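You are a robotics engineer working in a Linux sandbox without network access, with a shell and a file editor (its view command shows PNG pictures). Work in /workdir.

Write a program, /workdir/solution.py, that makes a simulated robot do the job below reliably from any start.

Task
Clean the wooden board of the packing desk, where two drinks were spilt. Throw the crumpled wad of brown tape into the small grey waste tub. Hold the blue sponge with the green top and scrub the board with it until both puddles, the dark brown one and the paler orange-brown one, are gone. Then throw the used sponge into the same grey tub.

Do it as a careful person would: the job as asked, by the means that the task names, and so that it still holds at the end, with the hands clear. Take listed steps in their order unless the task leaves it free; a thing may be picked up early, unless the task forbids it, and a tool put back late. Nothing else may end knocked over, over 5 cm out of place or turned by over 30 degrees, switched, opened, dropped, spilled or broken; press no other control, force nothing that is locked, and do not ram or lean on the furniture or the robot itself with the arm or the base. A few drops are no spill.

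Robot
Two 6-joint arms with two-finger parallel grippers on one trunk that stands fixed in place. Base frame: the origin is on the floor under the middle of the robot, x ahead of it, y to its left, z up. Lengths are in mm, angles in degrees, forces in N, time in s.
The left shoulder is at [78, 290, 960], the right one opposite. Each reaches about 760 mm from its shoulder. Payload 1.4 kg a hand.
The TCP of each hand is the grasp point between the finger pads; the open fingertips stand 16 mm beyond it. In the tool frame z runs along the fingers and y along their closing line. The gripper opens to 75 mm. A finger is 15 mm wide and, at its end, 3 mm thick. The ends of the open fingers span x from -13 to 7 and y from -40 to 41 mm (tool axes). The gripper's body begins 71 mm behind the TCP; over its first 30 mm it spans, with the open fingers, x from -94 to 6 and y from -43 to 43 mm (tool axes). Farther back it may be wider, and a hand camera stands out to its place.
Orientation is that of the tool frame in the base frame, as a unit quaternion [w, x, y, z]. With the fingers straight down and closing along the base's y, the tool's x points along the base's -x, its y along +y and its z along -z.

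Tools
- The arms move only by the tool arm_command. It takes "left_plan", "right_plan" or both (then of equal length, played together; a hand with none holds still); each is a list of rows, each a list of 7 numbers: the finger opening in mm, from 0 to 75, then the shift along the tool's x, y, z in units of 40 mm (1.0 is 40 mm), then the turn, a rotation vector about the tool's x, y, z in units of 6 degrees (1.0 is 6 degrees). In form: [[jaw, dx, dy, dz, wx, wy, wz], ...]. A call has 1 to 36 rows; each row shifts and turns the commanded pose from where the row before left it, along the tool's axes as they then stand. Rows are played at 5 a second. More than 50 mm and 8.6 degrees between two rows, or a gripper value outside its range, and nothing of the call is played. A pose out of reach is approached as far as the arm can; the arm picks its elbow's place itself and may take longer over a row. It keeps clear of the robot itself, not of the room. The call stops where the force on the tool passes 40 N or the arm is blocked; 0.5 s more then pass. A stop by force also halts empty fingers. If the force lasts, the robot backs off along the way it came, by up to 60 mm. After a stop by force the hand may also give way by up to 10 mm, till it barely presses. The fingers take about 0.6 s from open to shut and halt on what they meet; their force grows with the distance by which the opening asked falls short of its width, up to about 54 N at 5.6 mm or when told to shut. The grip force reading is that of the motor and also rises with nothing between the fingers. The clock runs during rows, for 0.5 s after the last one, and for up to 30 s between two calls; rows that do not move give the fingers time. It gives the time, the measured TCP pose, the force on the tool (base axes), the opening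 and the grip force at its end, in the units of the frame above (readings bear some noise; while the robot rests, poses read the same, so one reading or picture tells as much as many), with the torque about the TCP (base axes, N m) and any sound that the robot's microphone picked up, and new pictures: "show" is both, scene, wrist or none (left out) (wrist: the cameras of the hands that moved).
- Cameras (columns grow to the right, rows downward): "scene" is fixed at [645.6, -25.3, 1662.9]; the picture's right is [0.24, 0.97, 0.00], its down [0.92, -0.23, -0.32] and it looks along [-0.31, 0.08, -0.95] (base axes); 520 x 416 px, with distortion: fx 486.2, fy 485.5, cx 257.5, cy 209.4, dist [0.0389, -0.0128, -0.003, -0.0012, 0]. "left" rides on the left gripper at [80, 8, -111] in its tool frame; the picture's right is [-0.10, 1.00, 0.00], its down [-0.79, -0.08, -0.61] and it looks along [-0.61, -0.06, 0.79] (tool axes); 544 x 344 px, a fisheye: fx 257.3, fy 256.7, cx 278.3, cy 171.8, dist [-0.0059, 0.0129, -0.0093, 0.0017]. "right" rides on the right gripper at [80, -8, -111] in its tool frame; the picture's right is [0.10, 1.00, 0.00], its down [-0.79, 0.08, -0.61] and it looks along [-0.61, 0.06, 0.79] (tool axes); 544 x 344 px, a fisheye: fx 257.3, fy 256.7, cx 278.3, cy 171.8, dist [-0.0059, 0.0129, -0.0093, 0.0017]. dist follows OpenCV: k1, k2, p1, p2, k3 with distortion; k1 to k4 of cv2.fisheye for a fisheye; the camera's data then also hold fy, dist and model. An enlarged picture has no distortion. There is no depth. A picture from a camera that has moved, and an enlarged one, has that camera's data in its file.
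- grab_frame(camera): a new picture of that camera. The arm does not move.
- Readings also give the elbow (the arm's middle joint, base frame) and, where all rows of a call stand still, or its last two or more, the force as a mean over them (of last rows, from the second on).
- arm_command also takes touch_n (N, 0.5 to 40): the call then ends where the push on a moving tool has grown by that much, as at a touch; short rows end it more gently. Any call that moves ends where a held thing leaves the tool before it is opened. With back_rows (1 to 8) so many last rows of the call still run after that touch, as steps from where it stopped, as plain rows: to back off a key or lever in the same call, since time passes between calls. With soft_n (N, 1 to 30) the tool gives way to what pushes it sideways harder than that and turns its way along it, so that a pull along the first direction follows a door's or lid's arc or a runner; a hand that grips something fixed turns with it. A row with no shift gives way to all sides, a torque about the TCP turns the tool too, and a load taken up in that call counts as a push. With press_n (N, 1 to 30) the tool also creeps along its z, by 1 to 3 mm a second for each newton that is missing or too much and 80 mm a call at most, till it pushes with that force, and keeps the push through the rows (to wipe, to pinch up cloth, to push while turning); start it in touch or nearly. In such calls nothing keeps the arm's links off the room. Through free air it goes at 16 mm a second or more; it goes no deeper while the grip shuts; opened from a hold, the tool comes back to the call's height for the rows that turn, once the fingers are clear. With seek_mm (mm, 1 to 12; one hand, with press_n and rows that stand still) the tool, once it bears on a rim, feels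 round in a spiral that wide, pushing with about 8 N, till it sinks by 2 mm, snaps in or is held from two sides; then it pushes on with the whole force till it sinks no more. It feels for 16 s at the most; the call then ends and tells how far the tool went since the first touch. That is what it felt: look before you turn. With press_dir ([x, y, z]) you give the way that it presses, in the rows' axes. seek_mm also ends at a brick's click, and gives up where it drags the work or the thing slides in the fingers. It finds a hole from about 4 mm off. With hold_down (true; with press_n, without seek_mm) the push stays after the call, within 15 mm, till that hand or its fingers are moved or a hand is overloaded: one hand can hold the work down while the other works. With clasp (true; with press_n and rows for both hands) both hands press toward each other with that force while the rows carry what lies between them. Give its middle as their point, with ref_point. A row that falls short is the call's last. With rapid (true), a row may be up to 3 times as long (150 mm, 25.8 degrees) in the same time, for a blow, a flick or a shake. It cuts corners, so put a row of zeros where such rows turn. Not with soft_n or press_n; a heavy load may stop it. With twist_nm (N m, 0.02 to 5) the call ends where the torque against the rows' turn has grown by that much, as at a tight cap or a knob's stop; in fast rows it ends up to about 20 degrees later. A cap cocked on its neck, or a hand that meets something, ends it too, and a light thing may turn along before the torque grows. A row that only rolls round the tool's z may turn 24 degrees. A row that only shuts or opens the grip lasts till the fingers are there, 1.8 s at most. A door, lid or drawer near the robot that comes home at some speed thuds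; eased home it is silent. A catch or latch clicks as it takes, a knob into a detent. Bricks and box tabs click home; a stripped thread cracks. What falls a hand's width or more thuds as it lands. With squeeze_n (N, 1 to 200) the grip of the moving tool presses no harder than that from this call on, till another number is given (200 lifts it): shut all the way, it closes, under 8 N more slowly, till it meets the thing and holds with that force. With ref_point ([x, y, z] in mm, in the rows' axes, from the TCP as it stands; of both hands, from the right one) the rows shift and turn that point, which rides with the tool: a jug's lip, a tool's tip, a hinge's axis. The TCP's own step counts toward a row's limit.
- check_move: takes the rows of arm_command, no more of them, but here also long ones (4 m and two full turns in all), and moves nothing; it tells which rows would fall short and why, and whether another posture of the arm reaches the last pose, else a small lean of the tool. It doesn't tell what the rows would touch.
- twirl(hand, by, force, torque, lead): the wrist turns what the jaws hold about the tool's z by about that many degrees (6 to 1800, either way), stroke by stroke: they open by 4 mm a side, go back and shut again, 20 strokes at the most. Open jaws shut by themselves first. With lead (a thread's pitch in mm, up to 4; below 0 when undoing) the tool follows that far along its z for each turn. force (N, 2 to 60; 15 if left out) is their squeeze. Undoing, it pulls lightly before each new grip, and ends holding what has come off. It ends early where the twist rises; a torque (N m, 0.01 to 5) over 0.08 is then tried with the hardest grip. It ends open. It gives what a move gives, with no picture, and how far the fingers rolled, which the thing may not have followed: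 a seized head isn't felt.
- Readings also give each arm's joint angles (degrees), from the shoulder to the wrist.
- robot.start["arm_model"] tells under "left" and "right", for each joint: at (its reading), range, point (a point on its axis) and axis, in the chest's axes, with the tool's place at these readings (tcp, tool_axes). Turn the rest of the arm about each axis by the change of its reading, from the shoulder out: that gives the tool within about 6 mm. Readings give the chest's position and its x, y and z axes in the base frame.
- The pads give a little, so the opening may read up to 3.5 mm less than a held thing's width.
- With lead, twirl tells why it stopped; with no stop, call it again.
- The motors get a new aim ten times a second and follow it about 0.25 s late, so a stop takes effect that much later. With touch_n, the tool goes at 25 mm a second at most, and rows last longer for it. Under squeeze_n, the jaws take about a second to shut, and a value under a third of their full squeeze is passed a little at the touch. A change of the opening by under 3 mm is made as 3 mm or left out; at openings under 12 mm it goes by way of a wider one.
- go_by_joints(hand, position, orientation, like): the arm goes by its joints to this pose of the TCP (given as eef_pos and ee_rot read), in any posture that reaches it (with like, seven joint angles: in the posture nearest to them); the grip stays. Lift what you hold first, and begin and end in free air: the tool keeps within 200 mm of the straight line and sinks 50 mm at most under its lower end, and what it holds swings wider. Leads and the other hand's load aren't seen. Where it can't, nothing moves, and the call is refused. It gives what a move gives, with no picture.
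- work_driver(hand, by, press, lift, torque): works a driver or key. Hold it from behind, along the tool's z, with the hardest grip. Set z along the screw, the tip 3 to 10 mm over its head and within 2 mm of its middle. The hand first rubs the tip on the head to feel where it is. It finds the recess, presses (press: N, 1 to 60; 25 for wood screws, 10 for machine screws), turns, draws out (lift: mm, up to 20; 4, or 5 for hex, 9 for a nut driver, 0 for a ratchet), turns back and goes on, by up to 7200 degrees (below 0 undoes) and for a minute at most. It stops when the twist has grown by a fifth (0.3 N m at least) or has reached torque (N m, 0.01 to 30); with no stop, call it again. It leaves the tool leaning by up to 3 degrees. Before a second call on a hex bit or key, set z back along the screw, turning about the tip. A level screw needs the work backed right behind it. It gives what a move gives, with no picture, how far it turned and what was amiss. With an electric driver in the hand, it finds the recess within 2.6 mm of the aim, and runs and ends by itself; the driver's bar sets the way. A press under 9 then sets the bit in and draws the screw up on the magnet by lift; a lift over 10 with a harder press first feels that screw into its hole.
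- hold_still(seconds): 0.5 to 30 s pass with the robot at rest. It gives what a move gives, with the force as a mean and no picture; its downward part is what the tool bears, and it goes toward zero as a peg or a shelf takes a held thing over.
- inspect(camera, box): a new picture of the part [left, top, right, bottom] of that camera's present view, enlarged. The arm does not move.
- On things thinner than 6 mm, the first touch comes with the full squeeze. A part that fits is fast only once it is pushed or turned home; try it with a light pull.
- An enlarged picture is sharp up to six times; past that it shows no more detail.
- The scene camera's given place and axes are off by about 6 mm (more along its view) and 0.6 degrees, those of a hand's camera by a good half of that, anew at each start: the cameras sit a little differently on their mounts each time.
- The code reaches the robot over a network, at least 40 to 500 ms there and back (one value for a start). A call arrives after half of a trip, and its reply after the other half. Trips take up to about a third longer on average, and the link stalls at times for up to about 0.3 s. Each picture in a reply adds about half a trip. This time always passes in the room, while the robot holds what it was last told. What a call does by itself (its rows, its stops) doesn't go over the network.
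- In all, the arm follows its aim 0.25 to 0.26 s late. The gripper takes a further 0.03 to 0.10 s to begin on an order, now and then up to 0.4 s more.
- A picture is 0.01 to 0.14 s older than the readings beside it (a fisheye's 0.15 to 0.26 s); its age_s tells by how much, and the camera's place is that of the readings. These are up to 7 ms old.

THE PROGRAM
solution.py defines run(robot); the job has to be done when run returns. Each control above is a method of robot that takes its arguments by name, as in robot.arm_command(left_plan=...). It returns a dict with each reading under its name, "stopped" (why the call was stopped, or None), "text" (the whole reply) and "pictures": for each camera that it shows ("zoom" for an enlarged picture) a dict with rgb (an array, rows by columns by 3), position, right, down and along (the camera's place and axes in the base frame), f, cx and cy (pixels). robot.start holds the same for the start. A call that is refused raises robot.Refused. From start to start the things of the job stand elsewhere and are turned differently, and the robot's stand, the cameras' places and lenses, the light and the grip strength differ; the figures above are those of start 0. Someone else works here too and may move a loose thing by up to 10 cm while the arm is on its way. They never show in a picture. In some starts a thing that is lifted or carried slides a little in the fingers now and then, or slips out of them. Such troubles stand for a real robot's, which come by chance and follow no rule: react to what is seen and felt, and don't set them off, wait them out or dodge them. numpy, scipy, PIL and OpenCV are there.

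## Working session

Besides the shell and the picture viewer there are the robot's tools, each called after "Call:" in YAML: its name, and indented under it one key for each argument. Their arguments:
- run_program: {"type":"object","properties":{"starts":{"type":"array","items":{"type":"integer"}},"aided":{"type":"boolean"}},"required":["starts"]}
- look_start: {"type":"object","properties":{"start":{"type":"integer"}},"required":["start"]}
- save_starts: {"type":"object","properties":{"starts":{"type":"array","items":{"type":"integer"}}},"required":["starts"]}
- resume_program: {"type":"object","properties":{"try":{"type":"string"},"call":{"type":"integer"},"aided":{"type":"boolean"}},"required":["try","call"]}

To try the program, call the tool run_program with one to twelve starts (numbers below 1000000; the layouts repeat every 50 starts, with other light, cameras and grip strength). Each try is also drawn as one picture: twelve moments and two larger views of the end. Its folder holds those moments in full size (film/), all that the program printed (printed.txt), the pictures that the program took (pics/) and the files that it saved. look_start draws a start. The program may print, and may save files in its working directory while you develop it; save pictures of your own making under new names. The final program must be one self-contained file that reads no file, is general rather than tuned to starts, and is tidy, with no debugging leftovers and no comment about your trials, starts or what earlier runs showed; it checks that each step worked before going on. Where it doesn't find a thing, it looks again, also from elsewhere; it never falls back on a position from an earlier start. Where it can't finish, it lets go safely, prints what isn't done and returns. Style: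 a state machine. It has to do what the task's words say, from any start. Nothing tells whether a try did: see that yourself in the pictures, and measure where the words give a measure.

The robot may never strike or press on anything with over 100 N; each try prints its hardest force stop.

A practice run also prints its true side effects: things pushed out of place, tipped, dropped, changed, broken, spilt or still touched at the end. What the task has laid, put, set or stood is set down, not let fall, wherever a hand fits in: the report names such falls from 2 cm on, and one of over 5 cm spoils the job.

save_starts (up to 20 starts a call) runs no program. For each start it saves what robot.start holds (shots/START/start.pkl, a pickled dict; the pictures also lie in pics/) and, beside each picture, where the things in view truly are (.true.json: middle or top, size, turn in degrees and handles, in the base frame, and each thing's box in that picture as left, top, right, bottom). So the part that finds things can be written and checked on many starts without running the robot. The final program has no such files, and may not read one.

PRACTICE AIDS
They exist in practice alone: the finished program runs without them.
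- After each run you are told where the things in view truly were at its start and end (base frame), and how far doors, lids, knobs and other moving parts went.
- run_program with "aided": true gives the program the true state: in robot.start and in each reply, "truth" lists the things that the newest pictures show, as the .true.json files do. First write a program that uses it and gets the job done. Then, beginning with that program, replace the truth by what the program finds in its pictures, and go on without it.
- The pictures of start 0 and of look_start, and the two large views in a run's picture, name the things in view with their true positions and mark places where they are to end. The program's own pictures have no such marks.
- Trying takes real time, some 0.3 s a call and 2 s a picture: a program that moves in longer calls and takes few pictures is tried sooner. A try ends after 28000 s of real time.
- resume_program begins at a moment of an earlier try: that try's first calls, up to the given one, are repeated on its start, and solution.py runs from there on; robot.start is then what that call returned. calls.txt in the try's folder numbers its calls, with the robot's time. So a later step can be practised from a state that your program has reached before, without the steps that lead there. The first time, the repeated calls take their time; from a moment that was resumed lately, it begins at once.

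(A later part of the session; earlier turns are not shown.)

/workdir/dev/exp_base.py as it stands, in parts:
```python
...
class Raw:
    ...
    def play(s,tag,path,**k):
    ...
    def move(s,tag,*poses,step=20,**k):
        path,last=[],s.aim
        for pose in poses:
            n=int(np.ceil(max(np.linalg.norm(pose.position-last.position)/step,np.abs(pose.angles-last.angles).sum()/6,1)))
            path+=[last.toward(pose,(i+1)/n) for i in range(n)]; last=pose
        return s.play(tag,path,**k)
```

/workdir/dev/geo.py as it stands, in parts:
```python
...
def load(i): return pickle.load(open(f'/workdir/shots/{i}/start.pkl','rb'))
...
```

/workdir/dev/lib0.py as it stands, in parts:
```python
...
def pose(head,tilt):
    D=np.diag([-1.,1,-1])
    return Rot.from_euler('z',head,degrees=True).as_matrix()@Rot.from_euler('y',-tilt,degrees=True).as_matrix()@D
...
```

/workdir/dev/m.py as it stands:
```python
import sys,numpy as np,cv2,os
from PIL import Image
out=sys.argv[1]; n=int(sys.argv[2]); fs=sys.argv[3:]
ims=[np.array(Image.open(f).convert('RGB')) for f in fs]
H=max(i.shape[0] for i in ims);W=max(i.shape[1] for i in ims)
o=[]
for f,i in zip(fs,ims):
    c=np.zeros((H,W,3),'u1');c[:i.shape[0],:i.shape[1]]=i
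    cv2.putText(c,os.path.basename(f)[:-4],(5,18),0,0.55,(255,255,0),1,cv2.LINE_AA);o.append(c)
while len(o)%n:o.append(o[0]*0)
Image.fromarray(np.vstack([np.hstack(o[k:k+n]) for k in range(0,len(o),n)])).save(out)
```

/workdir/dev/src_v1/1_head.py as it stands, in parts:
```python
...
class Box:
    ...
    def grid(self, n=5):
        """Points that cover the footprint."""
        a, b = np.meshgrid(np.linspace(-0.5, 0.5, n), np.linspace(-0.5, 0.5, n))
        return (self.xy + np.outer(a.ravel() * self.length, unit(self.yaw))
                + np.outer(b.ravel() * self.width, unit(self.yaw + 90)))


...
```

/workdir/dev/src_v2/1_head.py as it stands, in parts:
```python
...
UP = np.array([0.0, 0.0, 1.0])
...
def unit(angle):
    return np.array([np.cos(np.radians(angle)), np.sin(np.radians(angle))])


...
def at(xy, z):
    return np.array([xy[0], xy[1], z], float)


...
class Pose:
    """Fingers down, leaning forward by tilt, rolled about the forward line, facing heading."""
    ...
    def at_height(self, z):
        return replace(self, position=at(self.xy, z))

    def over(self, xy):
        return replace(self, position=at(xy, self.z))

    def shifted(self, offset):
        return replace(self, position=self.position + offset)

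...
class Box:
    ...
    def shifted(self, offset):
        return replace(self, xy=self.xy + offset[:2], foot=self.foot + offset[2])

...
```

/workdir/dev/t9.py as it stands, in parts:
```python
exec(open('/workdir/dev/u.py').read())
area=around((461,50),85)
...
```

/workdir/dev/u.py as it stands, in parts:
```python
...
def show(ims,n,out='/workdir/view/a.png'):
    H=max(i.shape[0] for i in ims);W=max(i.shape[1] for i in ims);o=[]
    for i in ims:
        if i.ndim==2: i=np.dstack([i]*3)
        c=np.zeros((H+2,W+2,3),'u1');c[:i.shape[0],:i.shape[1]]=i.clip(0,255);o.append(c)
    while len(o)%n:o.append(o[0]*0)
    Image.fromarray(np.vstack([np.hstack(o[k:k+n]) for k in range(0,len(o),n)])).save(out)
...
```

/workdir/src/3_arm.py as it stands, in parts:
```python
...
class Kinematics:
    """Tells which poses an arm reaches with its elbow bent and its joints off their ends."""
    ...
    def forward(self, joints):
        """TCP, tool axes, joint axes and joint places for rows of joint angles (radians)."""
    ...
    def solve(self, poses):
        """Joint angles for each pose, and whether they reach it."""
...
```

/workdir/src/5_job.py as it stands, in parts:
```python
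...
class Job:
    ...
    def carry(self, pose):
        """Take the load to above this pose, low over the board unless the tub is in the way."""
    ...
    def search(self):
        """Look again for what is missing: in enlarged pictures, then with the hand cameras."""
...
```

```bash
cd /workdir && cat runs/018_start5/log.txt | cut -c1-330 | head -70; ls runs/018_start5/pics | head -80; head -50 runs/018_start5/calls.txt | cut -c1-200
```

```text
#0 t0 p0 STATE survey 
#3 t6 p1 survey Box([563.1 -14. ] yaw 45 foot 750.0) Box([399.4 158.8] yaw -64 foot 750.0) Box([468.4 -94.6] yaw -40 foot 750.0) <[351.6  23.6] [ 574.8 -160.6]> |r [ 266.2 -439.6  997.7] [-30.4  11.5  -0.4] w74.9 F[-3.4  2.4 -4.1]
#3 t6 p1 STATE take_wad 
#5 t13 p2 wad seen Box([ 473.8 -101.7] yaw -39 foot 750.0) Pose([468.4 -94.6 767.5] [-36.3  25.    0. ]) 56.14 |r [445.8 -78.2 868.3] [-35.9  24.7   0.5] w55.9 F[-4.9 -3.7 -0.3] T:wad[ 475. -103.  760.]
#7 t16 p3 wad seen Box([ 472.4 -101. ] yaw -39 foot 750.0) |r [476.3 -99.9 815.2] [-36.4  25.5   0.7] w55.9 F[-0.3 -0.1  1.7] T:wad[ 475. -103.  760.]
   td [ 474.4 -100.   769.9] 6.62 8.12 [-0.6  0.7  2.8]
   td [475.  -99.8 767.6] 13.82 8.12 [-2.2  0.3  4.7]
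#12 t23 p4 wad at touch Box([467.4 -96.5] yaw -44 foot 750.2) |r [475.  -99.8 767.7] [-36.4  25.5   0.7] w55.9 F[-1.1  0.1  5.3] T:wad[ 475. -103.  760.]
#14 t28 p4 gripped |r [ 472.1 -101.2  768.1] [-36.3  25.2  -0. ] w25.1 F[ 0.2  0.2 -0.8] T:wad[ 475. -104.  760.]
#14 t28 p4 STATE bin_wad 
#14 t28 p4 drop Pose([558.6 -17.8 845.2] [29.5 55.   0. ]) |r [ 472.1 -101.2  768.1] [-36.3  25.2  -0. ] w25.1 F[ 0.2  0.2 -0.8] T:wad[ 475. -104.  760.]
#19 t35 p6 load located [ 3.6 -7.2] [-1.1 -1.9  0.2] |r [559.  -17.3 844.4] [29.2 55.7  0. ] w25.1 F[0.  0.  2.6] T:wad[564. -14. 842.] T:tub[570. -20. 780.]
#22 t38 p8 load located [-0.4 -0.1] [ 2.5 -9.1  0.2] |r [562.3 -24.6 843.3] [29.1 55.7 -0. ] w25.1 F[0.8 0.6 2.1] T:wad[567. -21. 841.] T:tub[570. -20. 780.]
#22 t38 p8 release Pose([561.8 -25.  845.2] [29.5 55.   0. ]) |r [562.3 -24.6 843.3] [29.1 55.7 -0. ] w25.1 F[0.8 0.6 2.1] T:wad[567. -21. 841.] T:tub[570. -20. 780.]
#23 t40 p8 STATE survey 
#26 t46 p9 survey Box([562.3 -14. ] yaw 45 foot 750.0) Box([399.2 158.7] yaw -64 foot 750.0) None <[351.6  23.6] [ 574.8 -160.6]> |r [ 269.5 -440.   998.2] [-30.2  11.8  -0.3] w74.9 F[-2.7  3.2 -3.2]
#27 t46 p10 in tub True False |r [ 269.5 -440.   998.2] [-30.2  11.8  -0.3] w74.9 F[-2.7  3.2 -3.2]
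#27 t46 p10 STATE take_sponge 
#27 t46 p10 STATE pass_sponge 
#27 t46 p10 stage Pose([396.5 164.1 777.5] [-63.5  25.    0. ]) Pose([383.5 152.9 777.5] [-125.5   25.     0. ]) |r [ 269.5 -440.   998.2] [-30.2  11.8  -0.3] w74.9 F[-2.7  3.2 -3.2]
#29 t54 p11 sponge seen <Box([398.7 159.8] yaw -64 foot 777.3) m0.27 l3.8> |l [385.7 184.9 869.5] [-63.3  25.1   0.4] w74.9 F[-0.8  0.   0.9] T:sponge[404. 152. 766.]
#31 t57 p12 sponge seen <Box([399.8 157.3] yaw -65 foot 776.6) m0.24 l3.5> |l [403.  161.1 817.6] [-64.2  25.1  -1.2] w74.9 F[ 0.  -0.7  2. ] T:sponge[404. 152. 766.]
#33 t60 p12 down Pose([398.8 161.4 781. ] [-64.7  25.   -1.5]) |l [399.9 161.9 780.9] [-64.2  25.2  -1.3] w74.9 F[ 0.  -0.2  1.8] T:sponge[404. 152. 766.]
#35 t66 p13 gripped |l [398.9 160.7 779.8] [-64.5  25.2  -1.3] w29.6 F[0.3 0.4 1.9] T:sponge[404. 152. 767.]
   td [388.6 148.3 788.2] 5.76 4.16 [ 0.7 -0.1  2.3]
   td [389.5 148.1 784.9] 9.86 4.16 [0.6 0.1 4.7]
   td [389.8 147.9 783.1] 11.36 4.16 [-0.5  0.   6.3]
#41 t75 p13 put |l [389.8 147.9 783.1] [-125.2   25.1   -0.6] w27.4 F[-0.5  0.   6.3] T:sponge[386. 139. 768.]
#44 t81 p13 STATE survey 
  !! 46 heard: thud
#47 t89 p14 survey Box([562.2 -14. ] yaw 45 foot 750.0) Box([286. 221.] yaw -18 foot 750.0) None <[351.6  23.6] [ 574.8 -160.6]> |l [ 298.4  389.7 1028.4] [20.1 17.9  0.2] w74.9 F[-3.2 -2.5 -3.5]
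#48 t89 p15 in tub True False |l [ 298.4  389.7 1028.4] [20.1 17.9  0.2] w74.9 F[-3.2 -2.5 -3.5]
#48 t89 p15 STATE take_sponge 
#48 t89 p15 STATE pass_sponge 
#48 t89 p15 stage Pose([280.3 222.8 777.5] [-17.8  25.    0. ]) Pose([281.6 214.5 777.5] [66.7 25.   0. ]) |l [ 298.4  389.7 1028.4] [20.1 17.9  0.2] w74.9 F[-3.2 -2.5 -3.5]
#50 t96 p16 sponge seen <Box([282.6 218.5] yaw -17 foot 779.1) m0.30 l5.1> |l [260.6 226.7 868.9] [-17.8  24.8   0.1] w74.9 F[ 2.6 -2.1  0.9] T:sponge[291. 215. 766.]
#52 t99 p17 sponge seen <Box([285.4 217.9] yaw -17 foot 776.4) m0.27 l4.3> |l [286.2 219.9 816.3] [-16.6  25.2  -0.6] w74.9 F[-1.  -0.9  2.6] T:sponge[291. 215. 766.]
  !! 54 left hand out of reach, approached as far as the arm can: row 2 (row 2: the arm would meet the robot's body; short by 7.0 mm and 0.0 degrees)
  !! 55 left hand out of reach, approached as far as the arm can: row 1 (row 1: the arm would meet the robot's body; short by 6.0 mm and 0.0 degrees)
  !! 56 left hand out of reach, approached as far as the arm can: row 1 (row 1: the arm would meet the robot's body; short by 6.0 mm and 0.0 degrees)
#56 t104 p17 down Pose([282.  219.3 780.2] [-17.1  25.   -0.6]) |l [282.8 219.7 804.2] [-17.   25.2  -0.7] w74.9 F[-0.5  1.   2.6] T:sponge[291. 215. 766.]
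#58 t111 p18 gripped |l [282.1 219.4 802.6] [-17.   25.2  -0.7] w0.0 F[ 0.3 -0.9  0.7] T:sponge[291. 215. 766.]
#58 t111 p18 SETBACK the fingers missed the sponge |l [282.1 219.4 802.6] [-17.   25.2  -0.7] w0.0 F[ 0.3 -0.9  0.7] T:sponge[291. 215. 766.]
#58 t111 p18 STATE recover 
#61 t117 p18 STATE survey 
#63 t120 p19 survey Box([562.2 -14. ] yaw 45 foot 750.0) Box([286.1 221. ] yaw -18 foot 750.0) None <[351.6  23.6] [ 574.8 -160.6]> |l [ 299.9  390.9 1042.4] [20.4 17.9  0.1] w74.5 F[-3.7 -1.5 -4.2]
#64 t120 p20 in tub True False |l [ 299.9  390.9 1042.4] [20.4 17.9  0.1] w74.5 F[-3.7 -1.5 -4.2]
#64 t120 p20 STATE take_sponge 
#64 t120 p20 STATE pass_sponge 
#64 t120 p20 stage Pose([280.4 222.9 777.5] [-17.9  25.    0. ]) Pose([281.6 214.5 777.5] [66.7 25.   0. ]) |l [ 299.9  390.9 1042.4] [20.4 17.9  0.1] w74.5 F[-3.7 -1.5 -4.2]
  !! 65 left hand out of reach, approached as far as the arm can: row 13 (row 13: the arm would meet the robot's body; short by 4.0 mm and 0.0 degrees)
#66 t127 p21 sponge seen <Box([283.  218.7] yaw -17 foot 779.2) m0.31 l4.9> |l [261.2 226.3 887.1] [-17.8  24.4   0.1] w74.5 F[ 2.  -2.6  1.3] T:sponge[291. 215. 766.]
#68 t130 p22 sponge seen <Box([285.1 217.7] yaw -17 foot 777.5) m0.26 l4.5> |l [288.4 219.1 830.8] [-17.   24.8  -0.5] w74.5 F[-1.1 -1.3  1.5] T:sponge[291. 215. 766.]
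  !! 70 left hand out of reach, approached as far as the arm can: row 2 (row 2: the arm would meet the robot's body; short by 7.0 mm and 0.0 degrees)
  !! 71 left hand out of reach, approached as far as the arm can: row 1 (row 1: the arm would meet the robot's body; short by 7.0 mm and 0.0 degrees)
  !! 72 left hand out of reach, approached as far as the arm can: row 1 (row 1: the arm would meet the robot's body; short by 7.0 mm and 0.0 degrees)
#72 t135 p22 down Pose([282.9 219.  781.4] [-17.1  25.   -0.7]) |l [283.7 219.9 802.9] [-17.2  24.8  -0.6] w74.5 F[ 0.1 -0.2  1.8] T:sponge[291. 215. 766.]
#74 t142 p23 gripped |l [282.7 219.6 801.2] [-17.1  24.9  -0.8] w0.0 F[ 0.2 -1.1  1. ] T:sponge[291. 215. 766.]
#74 t142 p23 SETBACK the fingers missed the sponge |l [282.7 219.6 801.2] [-17.1  24.9  -0.8] w0.0 F[ 0.2 -1.1  1. ] T:sponge[291. 215. 766.]
#74 t142 p23 STATE recover 
#77 t148 p23 STATE survey 
#79 t152 p24 survey Box([562.2 -14. ] yaw 45 foot 750.0) Box([286.1 221. ] yaw -18 foot 750.0) None <[351.6  23.6] [ 574.8 -160.6]> |l [ 299.3  390.9 1043. ] [20.1 17.8  0.1] w74.9 F[-0.2 -1.9 -1.4]
#80 t152 p25 in tub True False |l [ 299.3  390.9 1043. ] [20.1 17.8  0.1] w74.9 F[-0.2 -1.9 -1.4]
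#80 t152 p25 STATE take_sponge 
#80 t152 p25 STATE pass_sponge 
#80 t152 p25 stage Pose([280.4 222.9 777.5] [-17.9  25.    0. ]) Pose([281.6 214.5 777.5] [66.7 25.   0. ]) |l [ 299.3  390.9 1043. ] [20.1 17.8  0.1] w74.9 F[-0.2 -1.9 -1.4]
#82 t158 p26 sponge seen <Box([282.7 218.7] yaw -17 foot 779.2) m0.27 l5.1> |l [262.3 225.2 882.2] [-18.1  24.7  -0.2] w74.9 F[ 2.  -2.3  0.8] T:sponge[291. 215. 766.]
#84 t162 p27 sponge seen <Box([286.2 217.3] yaw -17 foot 775.8) m0.23 l3.9> |l [288.3 218.1 831.6] [-17.3  25.2  -0.7] w74.9 F[-0.2  0.1  1.5] T:sponge[291. 215. 766.]
  !! 86 left hand out of reach, approached as far as the arm can: row 2 (row 2: the arm would meet the robot's body; short by 7.0 mm and 0.0 degrees)
  !! 87 left hand out of reach, approached as far as the arm can: row 1 (row 1: the arm would meet the robot's body; short by 8.0 mm and 0.0 degrees)
000_left.json
000_left.png
000_right.json
000_right.png
000_scene.json
000_scene.png
004_scene.json
004_scene.png
006_right.json
006_right.png
009_right.json
009_right.png
015_right.json
015_right.png
024_scene.json
024_scene.png
025_zoom.json
025_zoom.png
027_scene.json
027_scene.png
028_zoom.json
028_zoom.png
033_scene.json
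033_scene.png
034_zoom.json
034_zoom.png
037_left.json
037_left.png
039_left.json
039_left.png
043_left.json
043_left.png
060_scene.json
060_scene.png
061_zoom.json
061_zoom.png
064_left.json
064_left.png
066_left.json
066_left.png
072_left.json
072_left.png
080_scene.json
080_scene.png
081_zoom.json
081_zoom.png
083_left.json
083_left.png
086_left.json
086_left.png
091_left.json
091_left.png
100_scene.json
100_scene.png
101_zoom.json
101_zoom.png
103_left.json
103_left.png
106_left.json
106_left.png
111_left.json
111_left.png
119_scene.json
119_scene.png
120_zoom.json
120_zoom.png
122_left.json
122_left.png
124_left.json
124_left.png
130_left.json
130_left.png
137_scene.json
137_scene.png
138_zoom.json
138_zoom.png
140_left.json
140_left.png
142_left.json
142_left.png
1 4.0 s arm_command
2 6.5 s arm_command
3 6.8 s grab_frame
4 11.8 s arm_command
5 12.8 s arm_command
6 15.3 s arm_command
7 16.4 s arm_command
8 17.8 s arm_command
9 19.3 s arm_command
10 20.3 s arm_command
11 21.6 s arm_command
12 22.6 s arm_command
13 24.3 s arm_command
14 27.6 s arm_command
15 29.9 s arm_command
16 33.9 s arm_command
17 35.3 s arm_command
18 35.7 s grab_frame
19 36.2 s inspect
20 37.5 s arm_command
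21 37.8 s grab_frame
22 38.4 s inspect
23 40.2 s arm_command
24 41.7 s arm_command
25 46.1 s arm_command
26 46.4 s grab_frame
27 47.6 s inspect
28 52.5 s arm_command
29 53.5 s arm_command
30 55.8 s arm_command
31 56.9 s arm_command
32 58.2 s arm_command
33 59.8 s arm_command
34 60.9 s arm_command
35 65.9 s arm_command
36 67.5 s arm_command
37 70.5 s arm_command
38 72.0 s arm_command
39 73.2 s arm_command
40 74.3 s arm_command
41 75.3 s arm_command
42 76.8 s arm_command
43 78.4 s arm_command
44 81.0 s arm_command
45 82.7 s arm_command
46 88.9 s arm_command
47 89.2 s grab_frame
48 90.3 s inspect
49 94.6 s arm_command
50 95.6 s arm_command
```

```bash
cd /workdir && cat > dev/exp2.py <<'EOF'
def run(robot):
    r=Raw(robot,'left'); r.jaw=0
    def snap(tag):
        rep=r.play(tag,[r.aim],show='both')
        print('   ',[ (t['name'],np.array(t['centre'])) for t in rep.get('truth',[]) if 'sponge' in t['name']], rep['left_joint angles'])
    # aim unknown at resume: start from reading minus the deflection
    r.aim=r.pose.shifted(-11.4*UP)
    snap('pressed')
    r.move('ease',r.aim.at_height(r.pose.z+2),step=6); snap('eased')
    r.jaw=75; r.play('open',[r.aim]*2,squeeze_n=200); snap('opened')
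    r.move('up1',r.aim.shifted(20*UP),step=5); snap('up1')
    r.move('up2',r.aim.shifted(20*UP),step=5); snap('up2')
    r.move('up3',r.aim.shifted(40*UP),step=15); snap('up3')
EOF
cat src/1_head.py dev/exp_base.py dev/exp2.py > solution.py
```

```text
(no output)
```

Call:
resume_program:
  try: "runs/018_start5"
  call: 41
  aided: true

```text
start 5: the program ran to its end; ended at 92 s after 11 calls; force stops 0; side effects: none; picture: runs/019_start5/film.png
truly, at the start (base frame, mm): tape wad middle [475.0, -103.0, 760.0], turned -40.0 degrees; desk waste tub middle [570.0, -20.0, 780.0], turned -45.0 degrees; sponge middle [404.0, 152.0, 766.0]; near dust flap of the y-series carton middle [277.0, 383.0, 867.0], turned to 142.0 degrees (shut 0.0, open 150.0); y-series carton tuck flap middle [400.0, 417.0, 957.0], turned to 18.0 degrees (shut 4.0, open 90.0); y-series carton lid middle [402.0, 416.0, 904.0], turned to 100.0 degrees (shut 0.0, open 175.0); lot k pouch middle [457.0, 350.0, 772.0]; lot k pouch middle [456.0, 349.0, 763.0]; lot k pouch middle [455.0, 347.0, 754.0]; protective film middle [561.0, 243.0, 756.0], its own corners [[481.0, 204.0, 756.0], [533.0, 158.0, 756.0], [636.0, 277.0, 756.0], [584.0, 323.0, 756.0]], 100% lying open; filmed phone screen middle [559.0, 241.0, 754.0], turned -41.0 degrees; tuck-top y-series carton middle [360.0, 460.0, 801.0], turned -47.0 degrees; bare phone screen middle [620.0, 175.0, 754.0], turned -48.0 degrees; silicone work mat middle [633.0, 181.0, 751.0], turned -44.0 degrees; far dust flap of the y-series carton middle [442.0, 538.0, 867.0], turned to 142.0 degrees (shut 0.0, open 150.0)
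truly, at the end (base frame, mm): tape wad middle [618.0, -10.0, 764.0], turned 6.0 degrees; desk waste tub middle [570.0, -20.0, 780.0], turned -45.0 degrees; sponge middle [383.0, 140.0, 766.0]; filmed phone screen middle [559.0, 241.0, 754.0], turned -41.0 degrees; protective film middle [561.0, 243.0, 756.0], its own corners [[481.0, 204.0, 756.0], [533.0, 158.0, 756.0], [636.0, 277.0, 756.0], [584.0, 323.0, 756.0]], 100% lying open; lot k pouch middle [457.0, 350.0, 772.0]; lot k pouch middle [456.0, 349.0, 763.0]; lot k pouch middle [455.0, 347.0, 754.0]; bare phone screen middle [620.0, 175.0, 754.0], turned -48.0 degrees; silicone work mat middle [633.0, 181.0, 751.0], turned -44.0 degrees; y-series carton lid middle [402.0, 416.0, 904.0], turned to 100.0 degrees (shut 0.0, open 175.0); y-series carton tuck flap middle [400.0, 417.0, 957.0], turned to 18.0 degrees (shut 4.0, open 90.0); tuck-top y-series carton middle [360.0, 460.0, 801.0], turned -47.0 degrees; lot h pouch middle [699.0, 109.0, 756.0]; barcode label middle [720.0, 289.0, 751.0], turned -43.0 degrees; barcode label middle [742.0, 268.0, 751.0], turned -43.0 degrees
truly, parts that move: near dust flap of the y-series carton turns from 0 (shut) to 150 (open) degrees: 142 at the start, 142 to 142 on the way, 142 at the end; y-series carton tuck flap turns from 4 (shut) to 90 (open) degrees: 18 at the start, 18 to 18 on the way, 18 at the end; y-series carton lid turns from 0 (shut) to 175 (open) degrees: 100 at the start, 100 to 100 on the way, 100 at the end; far dust flap of the y-series carton turns from 0 (shut) to 150 (open) degrees: 142 at the start, 142 to 142 on the way, 142 at the end; contact bar turns from 0 (shut) to 110 (open) degrees: 110 at the start, 110 to 110 on the way, 110 at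 the end
pressed aim [389.6 147.9 771.7] d [ 0.   0.1 11.4] da [0. 0. 0.] z 783.1 F [-0.3, -0.1, 5.9] [-0.02, 0.07, 0.04] w 27.4 
    [('sponge', array([386., 139., 768.]))] [20.1, 36.4, 0.0, 103.0, 48.1, 66.0, -106.5]
ease aim [389.6 147.9 785.1] d [-1.8  0.7  0. ] da [ 0.   0.2 -0.5] z 785.1 F [1.9, 0.4, 1.8] [-0.07, -0.03, 0.0] w 27.0 
eased aim [389.6 147.9 785.1] d [-1.7  0.7  0. ] da [ 0.1  0.2 -0.4] z 785.1 F [1.9, 0.4, 0.9] [-0.08, 0.01, 0.01] w 27.0 
    [('sponge', array([385., 139., 768.]))] [20.2, 36.1, 0.0, 103.0, 48.9, 66.0, -106.5]
open aim [389.6 147.9 785.1] d [-2.5  1.1  0.1] da [-0.   0.1 -0.6] z 785.2 F [-0.6, 0.0, -0.7] [0.0, 0.0, 0.04] w 74.9 
opened aim [389.6 147.9 785.1] d [-2.5  1.   0.1] da [-0.   0.1 -0.6] z 785.2 F [-0.9, 0.4, 0.1] [-0.08, -0.01, 0.03] w 74.9 
    [('sponge', array([385., 139., 766.]))] [20.2, 36.1, 0.0, 103.0, 49.0, 66.0, -106.6]
up1 aim [389.6 147.9 805.1] d [-6.9  2.9 -7. ] da [ 0.   0.4 -1.4] z 798.1 F [-0.5, 0.4, -2.0] [0.0, -0.03, 0.0] w 74.9 
up1 aim [389.6 147.9 805.1] d [-6.9  2.7 -6.5] da [-0.1  0.3 -1.5] z 798.6 F [-0.5, 1.5, -1.1] [-0.04, 0.0, -0.03] w 74.9 
    [('sponge', array([383., 140., 766.]))] [20.2, 34.3, 0.0, 102.5, 52.2, 66.0, -106.6]
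up2 aim [389.6 147.9 825.1] d [-6.7  2.6 -6.3] da [-0.1  0.3 -1.5] z 818.8 F [0.0, 0.3, -1.6] [-0.03, -0.05, -0.04] w 74.9 
up2 aim [389.6 147.9 825.1] d [-6.7  2.6 -6.3] da [-0.1  0.3 -1.5] z 818.8 F [-0.5, 0.6, -2.2] [-0.01, -0.03, 0.0] w 74.9 
    [('sponge', array([383., 140., 766.]))] [20.2, 32.0, 0.0, 100.8, 56.1, 66.0, -106.6]
up3 aim [389.6 147.9 865.1] d [-5.1  2.4 -7.4] da [-0.1  0.3 -1.5] z 857.7 F [-0.9, 0.1, -1.7] [-0.03, -0.02, 0.0] w 74.9 
up3 aim [389.6 147.9 865.1] d [-5.   2.4 -7.4] da [ 0.   0.4 -1.4] z 857.7 F [-0.3, -0.1, -1.9] [-0.06, -0.03, 0.02] w 74.9 
    [('sponge', array([383., 140., 766.]))] [20.1, 28.8, 0.0, 96.3, 64.0, 66.0, -106.7]
```

```bash
cd /workdir && ls runs/019_start5/pics; cd runs/019_start5/pics; python3 ../../../dev/m.py /workdir/view/a.png 3 $(ls *_left.png | tail -6)
```

```text
055_left.json
055_left.png
055_scene.json
055_scene.png
057_left.json
057_left.png
057_scene.json
057_scene.png
059_left.json
059_left.png
059_scene.json
059_scene.png
061_left.json
061_left.png
061_scene.json
061_scene.png
063_left.json
063_left.png
063_scene.json
063_scene.png
065_left.json
065_left.png
065_scene.json
065_scene.png
```

View /workdir/view/a.png

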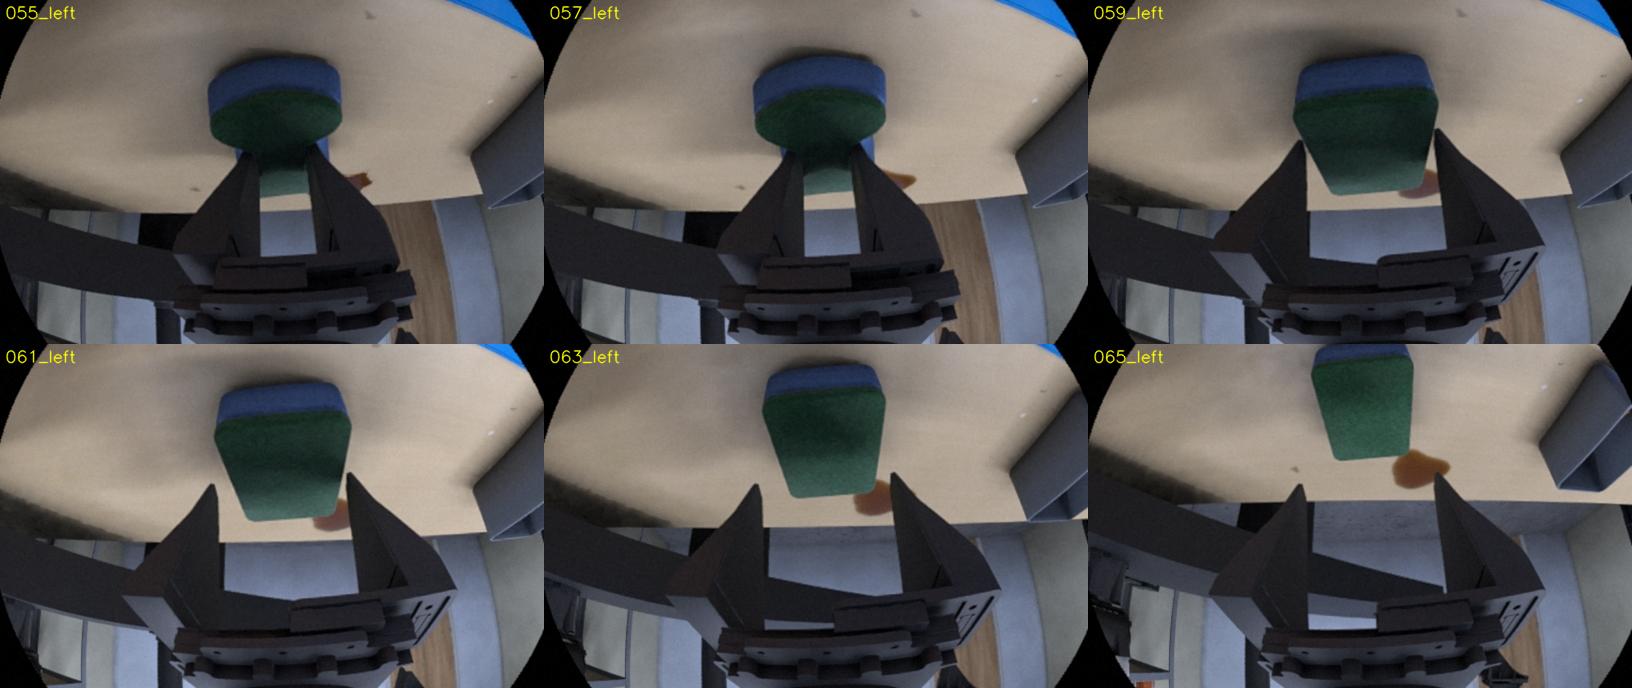

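```bash
cd /workdir && cat > dev/exp2.py <<'EOF'
def run(robot):
    r=Raw(robot,'left'); r.jaw=75
    def snap(tag):
        rep=r.play(tag,[r.aim],show='both')
        print('   ',[ (t['name'],np.array(t['centre'])) for t in rep.get('truth',[]) if 'sponge' in t['name']], rep['left_joint angles'])
    snap('now')
    snap('now')
    r.move('up3',r.aim.shifted(40*UP),step=15); snap('up3')
    robot.hold_still(seconds=5); snap('later')
EOF
cat src/1_head.py dev/exp_base.py dev/exp2.py > solution.py
```

```text
(no output)
```

Call:
resume_program:
  try: "runs/018_start5"
  call: 44
  aided: true

```text
start 5: the program ran to its end; ended at 94 s after 6 calls; force stops 0; side effects: sponge is still touched; picture: runs/020_start5/film.png
truly, at the start (base frame, mm): tape wad middle [475.0, -103.0, 760.0], turned -40.0 degrees; desk waste tub middle [570.0, -20.0, 780.0], turned -45.0 degrees; sponge middle [404.0, 152.0, 766.0]; near dust flap of the y-series carton middle [277.0, 383.0, 867.0], turned to 142.0 degrees (shut 0.0, open 150.0); y-series carton tuck flap middle [400.0, 417.0, 957.0], turned to 18.0 degrees (shut 4.0, open 90.0); y-series carton lid middle [402.0, 416.0, 904.0], turned to 100.0 degrees (shut 0.0, open 175.0); lot k pouch middle [457.0, 350.0, 772.0]; lot k pouch middle [456.0, 349.0, 763.0]; lot k pouch middle [455.0, 347.0, 754.0]; protective film middle [561.0, 243.0, 756.0], its own corners [[481.0, 204.0, 756.0], [533.0, 158.0, 756.0], [636.0, 277.0, 756.0], [584.0, 323.0, 756.0]], 100% lying open; filmed phone screen middle [559.0, 241.0, 754.0], turned -41.0 degrees; tuck-top y-series carton middle [360.0, 460.0, 801.0], turned -47.0 degrees; bare phone screen middle [620.0, 175.0, 754.0], turned -48.0 degrees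; silicone work mat middle [633.0, 181.0, 751.0], turned -44.0 degrees; far dust flap of the y-series carton middle [442.0, 538.0, 867.0], turned to 142.0 degrees (shut 0.0, open 150.0)
truly, at the end (base frame, mm): tape wad middle [618.0, -10.0, 764.0], turned 6.0 degrees; desk waste tub middle [570.0, -20.0, 780.0], turned -45.0 degrees; sponge middle [383.0, 138.0, 828.0]; filmed phone screen middle [559.0, 241.0, 754.0], turned -41.0 degrees; protective film middle [561.0, 243.0, 756.0], its own corners [[481.0, 204.0, 756.0], [533.0, 158.0, 756.0], [636.0, 277.0, 756.0], [584.0, 323.0, 756.0]], 100% lying open; lot k pouch middle [457.0, 350.0, 772.0]; lot k pouch middle [456.0, 349.0, 763.0]; lot k pouch middle [455.0, 347.0, 754.0]; bare phone screen middle [620.0, 175.0, 754.0], turned -48.0 degrees; y-series carton lid middle [402.0, 416.0, 904.0], turned to 100.0 degrees (shut 0.0, open 175.0); silicone work mat middle [633.0, 181.0, 751.0], turned -44.0 degrees; y-series carton tuck flap middle [400.0, 417.0, 957.0], turned to 18.0 degrees (shut 4.0, open 90.0); tuck-top y-series carton middle [360.0, 460.0, 801.0], turned -47.0 degrees; lot h pouch middle [699.0, 109.0, 756.0]; barcode label middle [720.0, 289.0, 751.0], turned -43.0 degrees; barcode label middle [742.0, 268.0, 751.0], turned -43.0 degrees
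truly, parts that move: near dust flap of the y-series carton turns from 0 (shut) to 150 (open) degrees: 142 at the start, 142 to 142 on the way, 142 at the end; y-series carton tuck flap turns from 4 (shut) to 90 (open) degrees: 18 at the start, 18 to 18 on the way, 18 at the end; y-series carton lid turns from 0 (shut) to 175 (open) degrees: 100 at the start, 100 to 100 on the way, 100 at the end; far dust flap of the y-series carton turns from 0 (shut) to 150 (open) degrees: 142 at the start, 142 to 142 on the way, 142 at the end
now aim [382.2 151.3 819.9] d [0.1 0.  0. ] da [0. 0. 0.] z 819.9 F [0.1, -0.5, -1.3] [-0.01, 0.0, 0.04] w 74.9 
    [('sponge', array([383., 138., 789.]))] [20.1, 31.9, 0.0, 100.8, 56.4, 66.0, -106.7]
now aim [382.2 151.3 819.9] d [ 0.2 -0.1  0.1] da [ 0.1 -0.1  0.1] z 820.0 F [0.9, 0.0, -2.4] [-0.03, -0.03, -0.02] w 74.9 
    [('sponge', array([383., 138., 789.]))] [20.1, 31.9, 0.0, 100.8, 56.4, 66.0, -106.7]
up3 aim [382.2 151.3 859.9] d [ 0.3  0.1 -1.1] da [-0.  -0.1  0.2] z 858.8 F [1.4, 0.5, -2.0] [0.0, -0.03, -0.03] w 74.9 
up3 aim [382.2 151.3 859.9] d [ 0.4  0.1 -1.1] da [-0.  -0.1  0.2] z 858.8 F [0.3, 0.0, -2.4] [-0.01, 0.0, 0.01] w 74.9 
    [('sponge', array([383., 138., 828.]))] [20.0, 28.2, 0.0, 96.9, 63.9, 66.0, -106.8]
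later aim [382.2 151.3 859.9] d [ 0.5  0.1 -0.6] da [-0.  -0.2  0.2] z 859.3 F [0.8, 0.2, -1.3] [-0.01, -0.06, 0.01] w 74.9 
    [('sponge', array([383., 138., 828.]))] [20.0, 28.2, 0.0, 96.9, 64.0, 66.0, -106.8]
```

```bash
cd /workdir && cd runs/020_start5/pics; python3 ../../../dev/m.py /workdir/view/a.png 2 $(ls *_left.png | tail -4)
```

```text
(no output)
```

View /workdir/view/a.png

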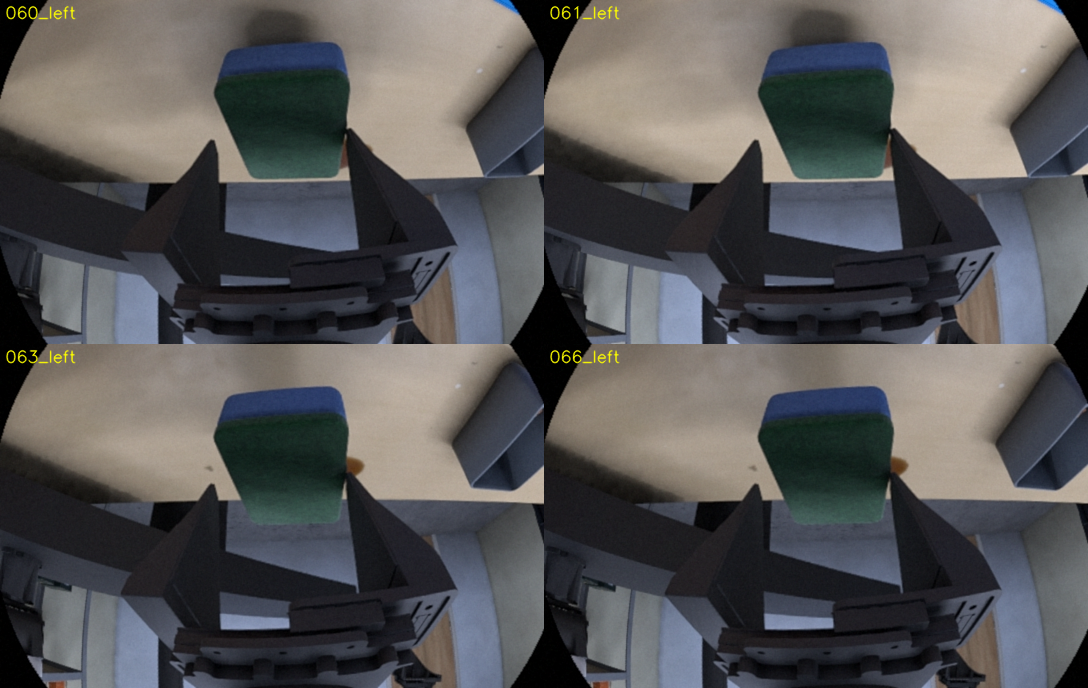

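```bash
cd /workdir && cat > dev/exp2.py <<'EOF'
import pickle
def rows_for(start, path, jaw=75):
    rows=[]; last=start
    for pose in path:
        axes=last.axes
        turn=Rotation.from_matrix(axes.T@pose.axes).as_rotvec(degrees=True)
        rows.append([float(v) for v in (jaw,*(axes.T@(pose.position-last.position))/40,*turn/6)]); last=pose
    return rows
def run(robot):
    L=Raw(robot,'left'); R=Raw(robot,'right')
    L.move('park',Pose(np.array([300.0, 160.0, 1020.0]), -25, 18),Pose(np.array([300.0, 390.0, 1030.0]), 20, 18),step=45)
    rng=np.random.default_rng(0); out=[]
    for k in range(3):
        p=Pose(np.array([300.+20*k,0,775]),50,45)
        r=robot.check_move(right_plan=rows_for(R.aim,[p.over((450,0)).at_height(865),p.at_height(865),p]))
        print({k:v for k,v in r.items() if k!='pictures'})
    for k in range(500):
        h=rng.uniform(-40,140); t=rng.uniform(0,60); z=rng.choice([775,820,865]); b=rng.uniform(-10,80)
        base=np.array([60.,-300])
        radii=np.arange(460,159,-10)
        path=[Pose(at(base+r*unit(b),z),h,t) for r in radii]
        r=robot.check_move(right_plan=rows_for(R.aim,[path[0].at_height(900)]+path))
        out.append((h,t,z,b,r['text']))
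    pickle.dump((robot.start['arm_model'],out),open('probe.pkl','wb'))
    for o in out[:6]: print(o)
EOF
cat src/1_head.py dev/exp_base.py dev/exp2.py > solution.py
```

```text
(no output)
```

Call:
run_program:
  starts: [5]
  aided: true

```text
start 5: the program ran to its end; ended at 174 s after 504 calls; force stops 0; side effects: none; picture: runs/021_start5/film.png
truly, at the start (base frame, mm): tape wad middle [475.0, -103.0, 760.0], turned -40.0 degrees; desk waste tub middle [570.0, -20.0, 780.0], turned -45.0 degrees; sponge middle [404.0, 152.0, 766.0]; near dust flap of the y-series carton middle [277.0, 383.0, 867.0], turned to 142.0 degrees (shut 0.0, open 150.0); y-series carton tuck flap middle [400.0, 417.0, 957.0], turned to 18.0 degrees (shut 4.0, open 90.0); y-series carton lid middle [402.0, 416.0, 904.0], turned to 100.0 degrees (shut 0.0, open 175.0); lot k pouch middle [457.0, 350.0, 772.0]; lot k pouch middle [456.0, 349.0, 763.0]; lot k pouch middle [455.0, 347.0, 754.0]; protective film middle [561.0, 243.0, 756.0], its own corners [[481.0, 204.0, 756.0], [533.0, 158.0, 756.0], [636.0, 277.0, 756.0], [584.0, 323.0, 756.0]], 100% lying open; filmed phone screen middle [559.0, 241.0, 754.0], turned -41.0 degrees; tuck-top y-series carton middle [360.0, 460.0, 801.0], turned -47.0 degrees; bare phone screen middle [620.0, 175.0, 754.0], turned -48.0 degrees; silicone work mat middle [633.0, 181.0, 751.0], turned -44.0 degrees; far dust flap of the y-series carton middle [442.0, 538.0, 867.0], turned to 142.0 degrees (shut 0.0, open 150.0)
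truly, at the end (base frame, mm): tape wad middle [475.0, -103.0, 760.0], turned -40.0 degrees; desk waste tub middle [570.0, -20.0, 780.0], turned -45.0 degrees; sponge middle [404.0, 152.0, 766.0]; y-series carton tuck flap middle [400.0, 417.0, 957.0], turned to 18.0 degrees (shut 4.0, open 90.0); y-series carton lid middle [402.0, 416.0, 904.0], turned to 100.0 degrees (shut 0.0, open 175.0); near dust flap of the y-series carton middle [277.0, 383.0, 867.0], turned to 142.0 degrees (shut 0.0, open 150.0); far dust flap of the y-series carton middle [442.0, 538.0, 867.0], turned to 142.0 degrees (shut 0.0, open 150.0); tuck-top y-series carton middle [360.0, 460.0, 801.0], turned -47.0 degrees; lot k pouch middle [457.0, 350.0, 772.0]; lot k pouch middle [456.0, 349.0, 763.0]; ink pad middle [212.0, 523.0, 756.0], turned -45.0 degrees; lot k pouch middle [455.0, 347.0, 754.0]; rubber stamp middle [276.0, 587.0, 789.0], turned -45.0 degrees; batch card middle [360.0, 672.0, 750.0], turned -45.0 degrees; protective film middle [561.0, 243.0, 756.0], its own corners [[481.0, 204.0, 756.0], [533.0, 158.0, 756.0], [636.0, 277.0, 756.0], [584.0, 323.0, 756.0]], 100% lying open; filmed phone screen middle [559.0, 241.0, 754.0], turned -41.0 degrees
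truly, parts that move: near dust flap of the y-series carton turns from 0 (shut) to 150 (open) degrees: 142 at the start, 142 to 142 on the way, 142 at the end; y-series carton tuck flap turns from 4 (shut) to 90 (open) degrees: 18 at the start, 18 to 18 on the way, 18 at the end; y-series carton lid turns from 0 (shut) to 175 (open) degrees: 100 at the start, 100 to 100 on the way, 100 at the end; far dust flap of the y-series carton turns from 0 (shut) to 150 (open) degrees: 142 at the start, 142 to 142 on the way, 142 at the end
ize': [62.0, 32.0, 78.0], 'yaw': -45.0, 'tilt': 0, 'foot_top_z': [750.0, 828.0], 'handles': [[276.0, 587.0, 811.0]]}, {'name': 'lot k pouch', 'centre': [455.0, 347.0, 754.0], 'corners': [[553.0, 380.0, 754.0], [486.0, 446.0, 754.0], [359.0, 316.0, 754.0], [426.0, 250.0, 754.0]], 'top_z': 757.0}, {'name': 'batch card', 'centre': [360.0, 672.0, 750.0], 'size': [127.0, 76.0, 0.0], 'yaw': -45.0, 'tilt': 0, 'foot_top_z': [750.0, 750.0]}, {'name': 'protective film', 'centre': [561.0, 243.0, 756.0], 'corners': [[636.0, 295.0, 756.0], [584.0, 323.0, 756.0], [481.0, 204.0, 756.0], [533.0, 158.0, 756.0]], 'top_z': 756.0, 'own_corners': [[481.0, 204.0, 756.0], [533.0, 158.0, 756.0], [636.0, 277.0, 756.0], [584.0, 323.0, 756.0]], 'lies_open': 1.0}, {'name': 'filmed phone screen', 'centre': [559.0, 241.0, 754.0], 'size': [74.0, 163.0, 3.0], 'yaw': -41.0, 'tilt': 0, 'foot_top_z': [753.0, 755.0]}]}
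(74.65310371786177, 16.18720282583222, np.int64(775), -8.512512802432381, "right hand would fall short: row 32 (row 32: the arm would meet the robot's body; short by 12.0 mm and 0.0 degrees; no clear posture reaches the last pose from here; it does with the tool turned by [-8.0, 13.0, 3.0] degrees about the base axes)")
(106.38864305604903, 54.765334636663304, np.int64(775), 44.59721981904619, "right hand would fall short: row 26, 27, 28, 29, 30, 31, 32 (row 26: the arm would meet the robot's body; short by 6.0 mm and 0.0 degrees; no clear posture reaches the last pose from here)")
(91.3093809771197, 32.61749948792537, np.int64(820), 63.42681987093789, "right hand would fall short: row 12, 13, 14, 15, 16, 17, 18, 19, 20, 21, 22, 23, 24, 25, 26, 27, 28, 29, 30, 31, 32 (row 12: the arm would meet the robot's body; short by 4.0 mm and 0.0 degrees; no clear posture reaches the last pose from here)")
(-39.50706996937334, 51.44425659525416, np.int64(865), -6.9772982225082085, "right hand would fall short: row 30, 31, 32 (row 30: the arm would meet the robot's body; short by 4.0 mm and 0.0 degrees; no clear posture reaches the last pose from here; it does with the tool turned by [2.0, 12.0, -8.0] degrees about the base axes)")
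(91.33798035738994, 10.539337236153541, np.int64(775), 38.73150982241825, "right hand would fall short: row 27, 28, 29, 30, 31, 32 (row 27: the arm would meet the robot's body; short by 6.0 mm and 0.0 degrees; no clear posture reaches the last pose from here)")
(13.948140296729264, 25.361233271859508, np.int64(865), -7.451229596908333, 'every row is in reach')
```

```bash
cd /workdir && cat > dev/t10.py <<'EOF'
exec(open('/workdir/dev/u.py').read())
import pickle,re
am,out=pickle.load(open('/workdir/runs/021_start5/probe.pkl','rb'))
st=pickle.load(open('/workdir/shots/5/start.pkl','rb'))
K=Kinematics(st,'right'); print(K.pivots, K.spins, K.tcp, np.degrees(K.limits))
base=np.array([60.,-300]); radii=np.arange(460,159,-10)
from collections import Counter
C=Counter(); B=[]
for h,t,z,b,text in out:
    m=re.search(r'\(row (\d+): (.*?); short by ([\d.]+)',text)
    C[m[2] if m else text[:30]]+=1
    if m and 'body' in m[2] and int(m[1])>2:
        r=radii[int(m[1])-2]+min(10,float(m[3]))
        B.append((h,t,z,b,r))
print(C)
pickle.dump(B,open('/workdir/dev/B.pkl','wb'))
poses=[Pose(at(base+r*unit(b),z),h,t) for h,t,z,b,r in B]
J,ok=K.solve(poses); tcp,tool,sp,pv=K.forward(J)
import matplotlib; matplotlib.use('Agg'); import matplotlib.pyplot as plt
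fig,ax=plt.subplots(2,3,figsize=(16,10))
for a,(n,P) in zip(ax.ravel(),[('tcp',tcp),('cam',np.array([p.carry(np.array([[80.,0,-111]]))[0] for p in poses])),('elbow',pv[:,2]),('j3',pv[:,3]),('j4',pv[:,4]),('j5',pv[:,5])]):
    s=a.scatter(P[ok,0],P[ok,1],c=P[ok,2],s=12,cmap='jet'); a.set_title(n); a.set_aspect('equal'); plt.colorbar(s,ax=a); a.grid()
plt.tight_layout(); plt.savefig('/workdir/view/a.png',dpi=80)
print(ok.sum(),len(ok))
EOF
python3 dev/t10.py
```

```text
[[  60.22 -299.98  919.2 ]
 [  78.12 -290.97  960.1 ]
 [ 111.11 -274.36 1221.5 ]
 [ 335.76 -161.27 1241.2 ]
 [ 371.06 -143.55 1167.2 ]
 [ 335.66 -161.07 1131.9 ]] [[ 0.    0.    1.  ]
 [-0.45  0.89  0.  ]
 [-0.45  0.89  0.  ]
 [-0.45  0.89  0.  ]
 [-0.89 -0.45 -0.  ]
 [-0.    0.01 -1.  ]] [ 291.26 -160.48 1001.  ] [[-144.  169.]
 [ -84.  114.]
 [  30.  171.]
 [ -84.   84.]
 [   6.  174.]
 [-114.  114.]]
Counter({"the arm would meet the robot's body": 376, 'every row is in reach': 63, 'joint 4 at its end (1 is at the shoulder)': 43, 'joint 6 at its end (1 is at the shoulder)': 9, 'joint 3 at its end (1 is at the shoulder)': 5, 'joint 4, 6 at its end (1 is at the shoulder)': 3, 'joint 3, 4 at its end (1 is at the shoulder)': 1})Traceback (most recent call last):
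  File "/workdir/dev/t10.py", line 19, in <module>
    import matplotlib; matplotlib.use('Agg'); import matplotlib.pyplot as plt
    ^^^^^^^^^^^^^^^^^
ModuleNotFoundError: No module named 'matplotlib'
```

```bash
cd /workdir && python3 - <<'EOF'
s=open('dev/t10.py').read()
s=s[:s.index('import matplotlib')]
s+='''
ims=[]
for n,P in [('tcp',tcp),('cam',np.array([p.carry(np.array([[80.,0,-111]]))[0] for p in poses])),('elbow',pv[:,2]),('j3',pv[:,3]),('j4',pv[:,4]),('j5',pv[:,5])]:
    im=np.full((520,520,3),255,'u1')
    f=lambda x,y:(int(x*0.9+100),int(120-y*0.9))
    for g in range(-400,500,100):
        cv2.line(im,f(g,-500),f(g,200),(220,220,220)); cv2.line(im,f(-100,g),f(500,g),(220,220,220))
    cv2.circle(im,f(0,0),4,(0,0,0),-1); cv2.circle(im,f(60,-300),4,(0,0,0),-1)
    lo,hi=P[ok,2].min(),P[ok,2].max()
    for p in P[ok]:
        c=cv2.applyColorMap(np.array([[255*(p[2]-lo)/(hi-lo)]],'u1'),cv2.COLORMAP_JET)[0,0][::-1]
        cv2.circle(im,f(*p[:2]),2,tuple(int(v) for v in c),-1)
    cv2.putText(im,f'{n} z {lo:.0f}-{hi:.0f}',(5,510),0,0.6,(0,0,0)); ims.append(im)
show(ims,3); print(ok.sum(),len(ok))
'''
open('dev/t10.py','w').write(s)
EOF
python3 dev/t10.py | tail -1
```

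```text
300 313
```

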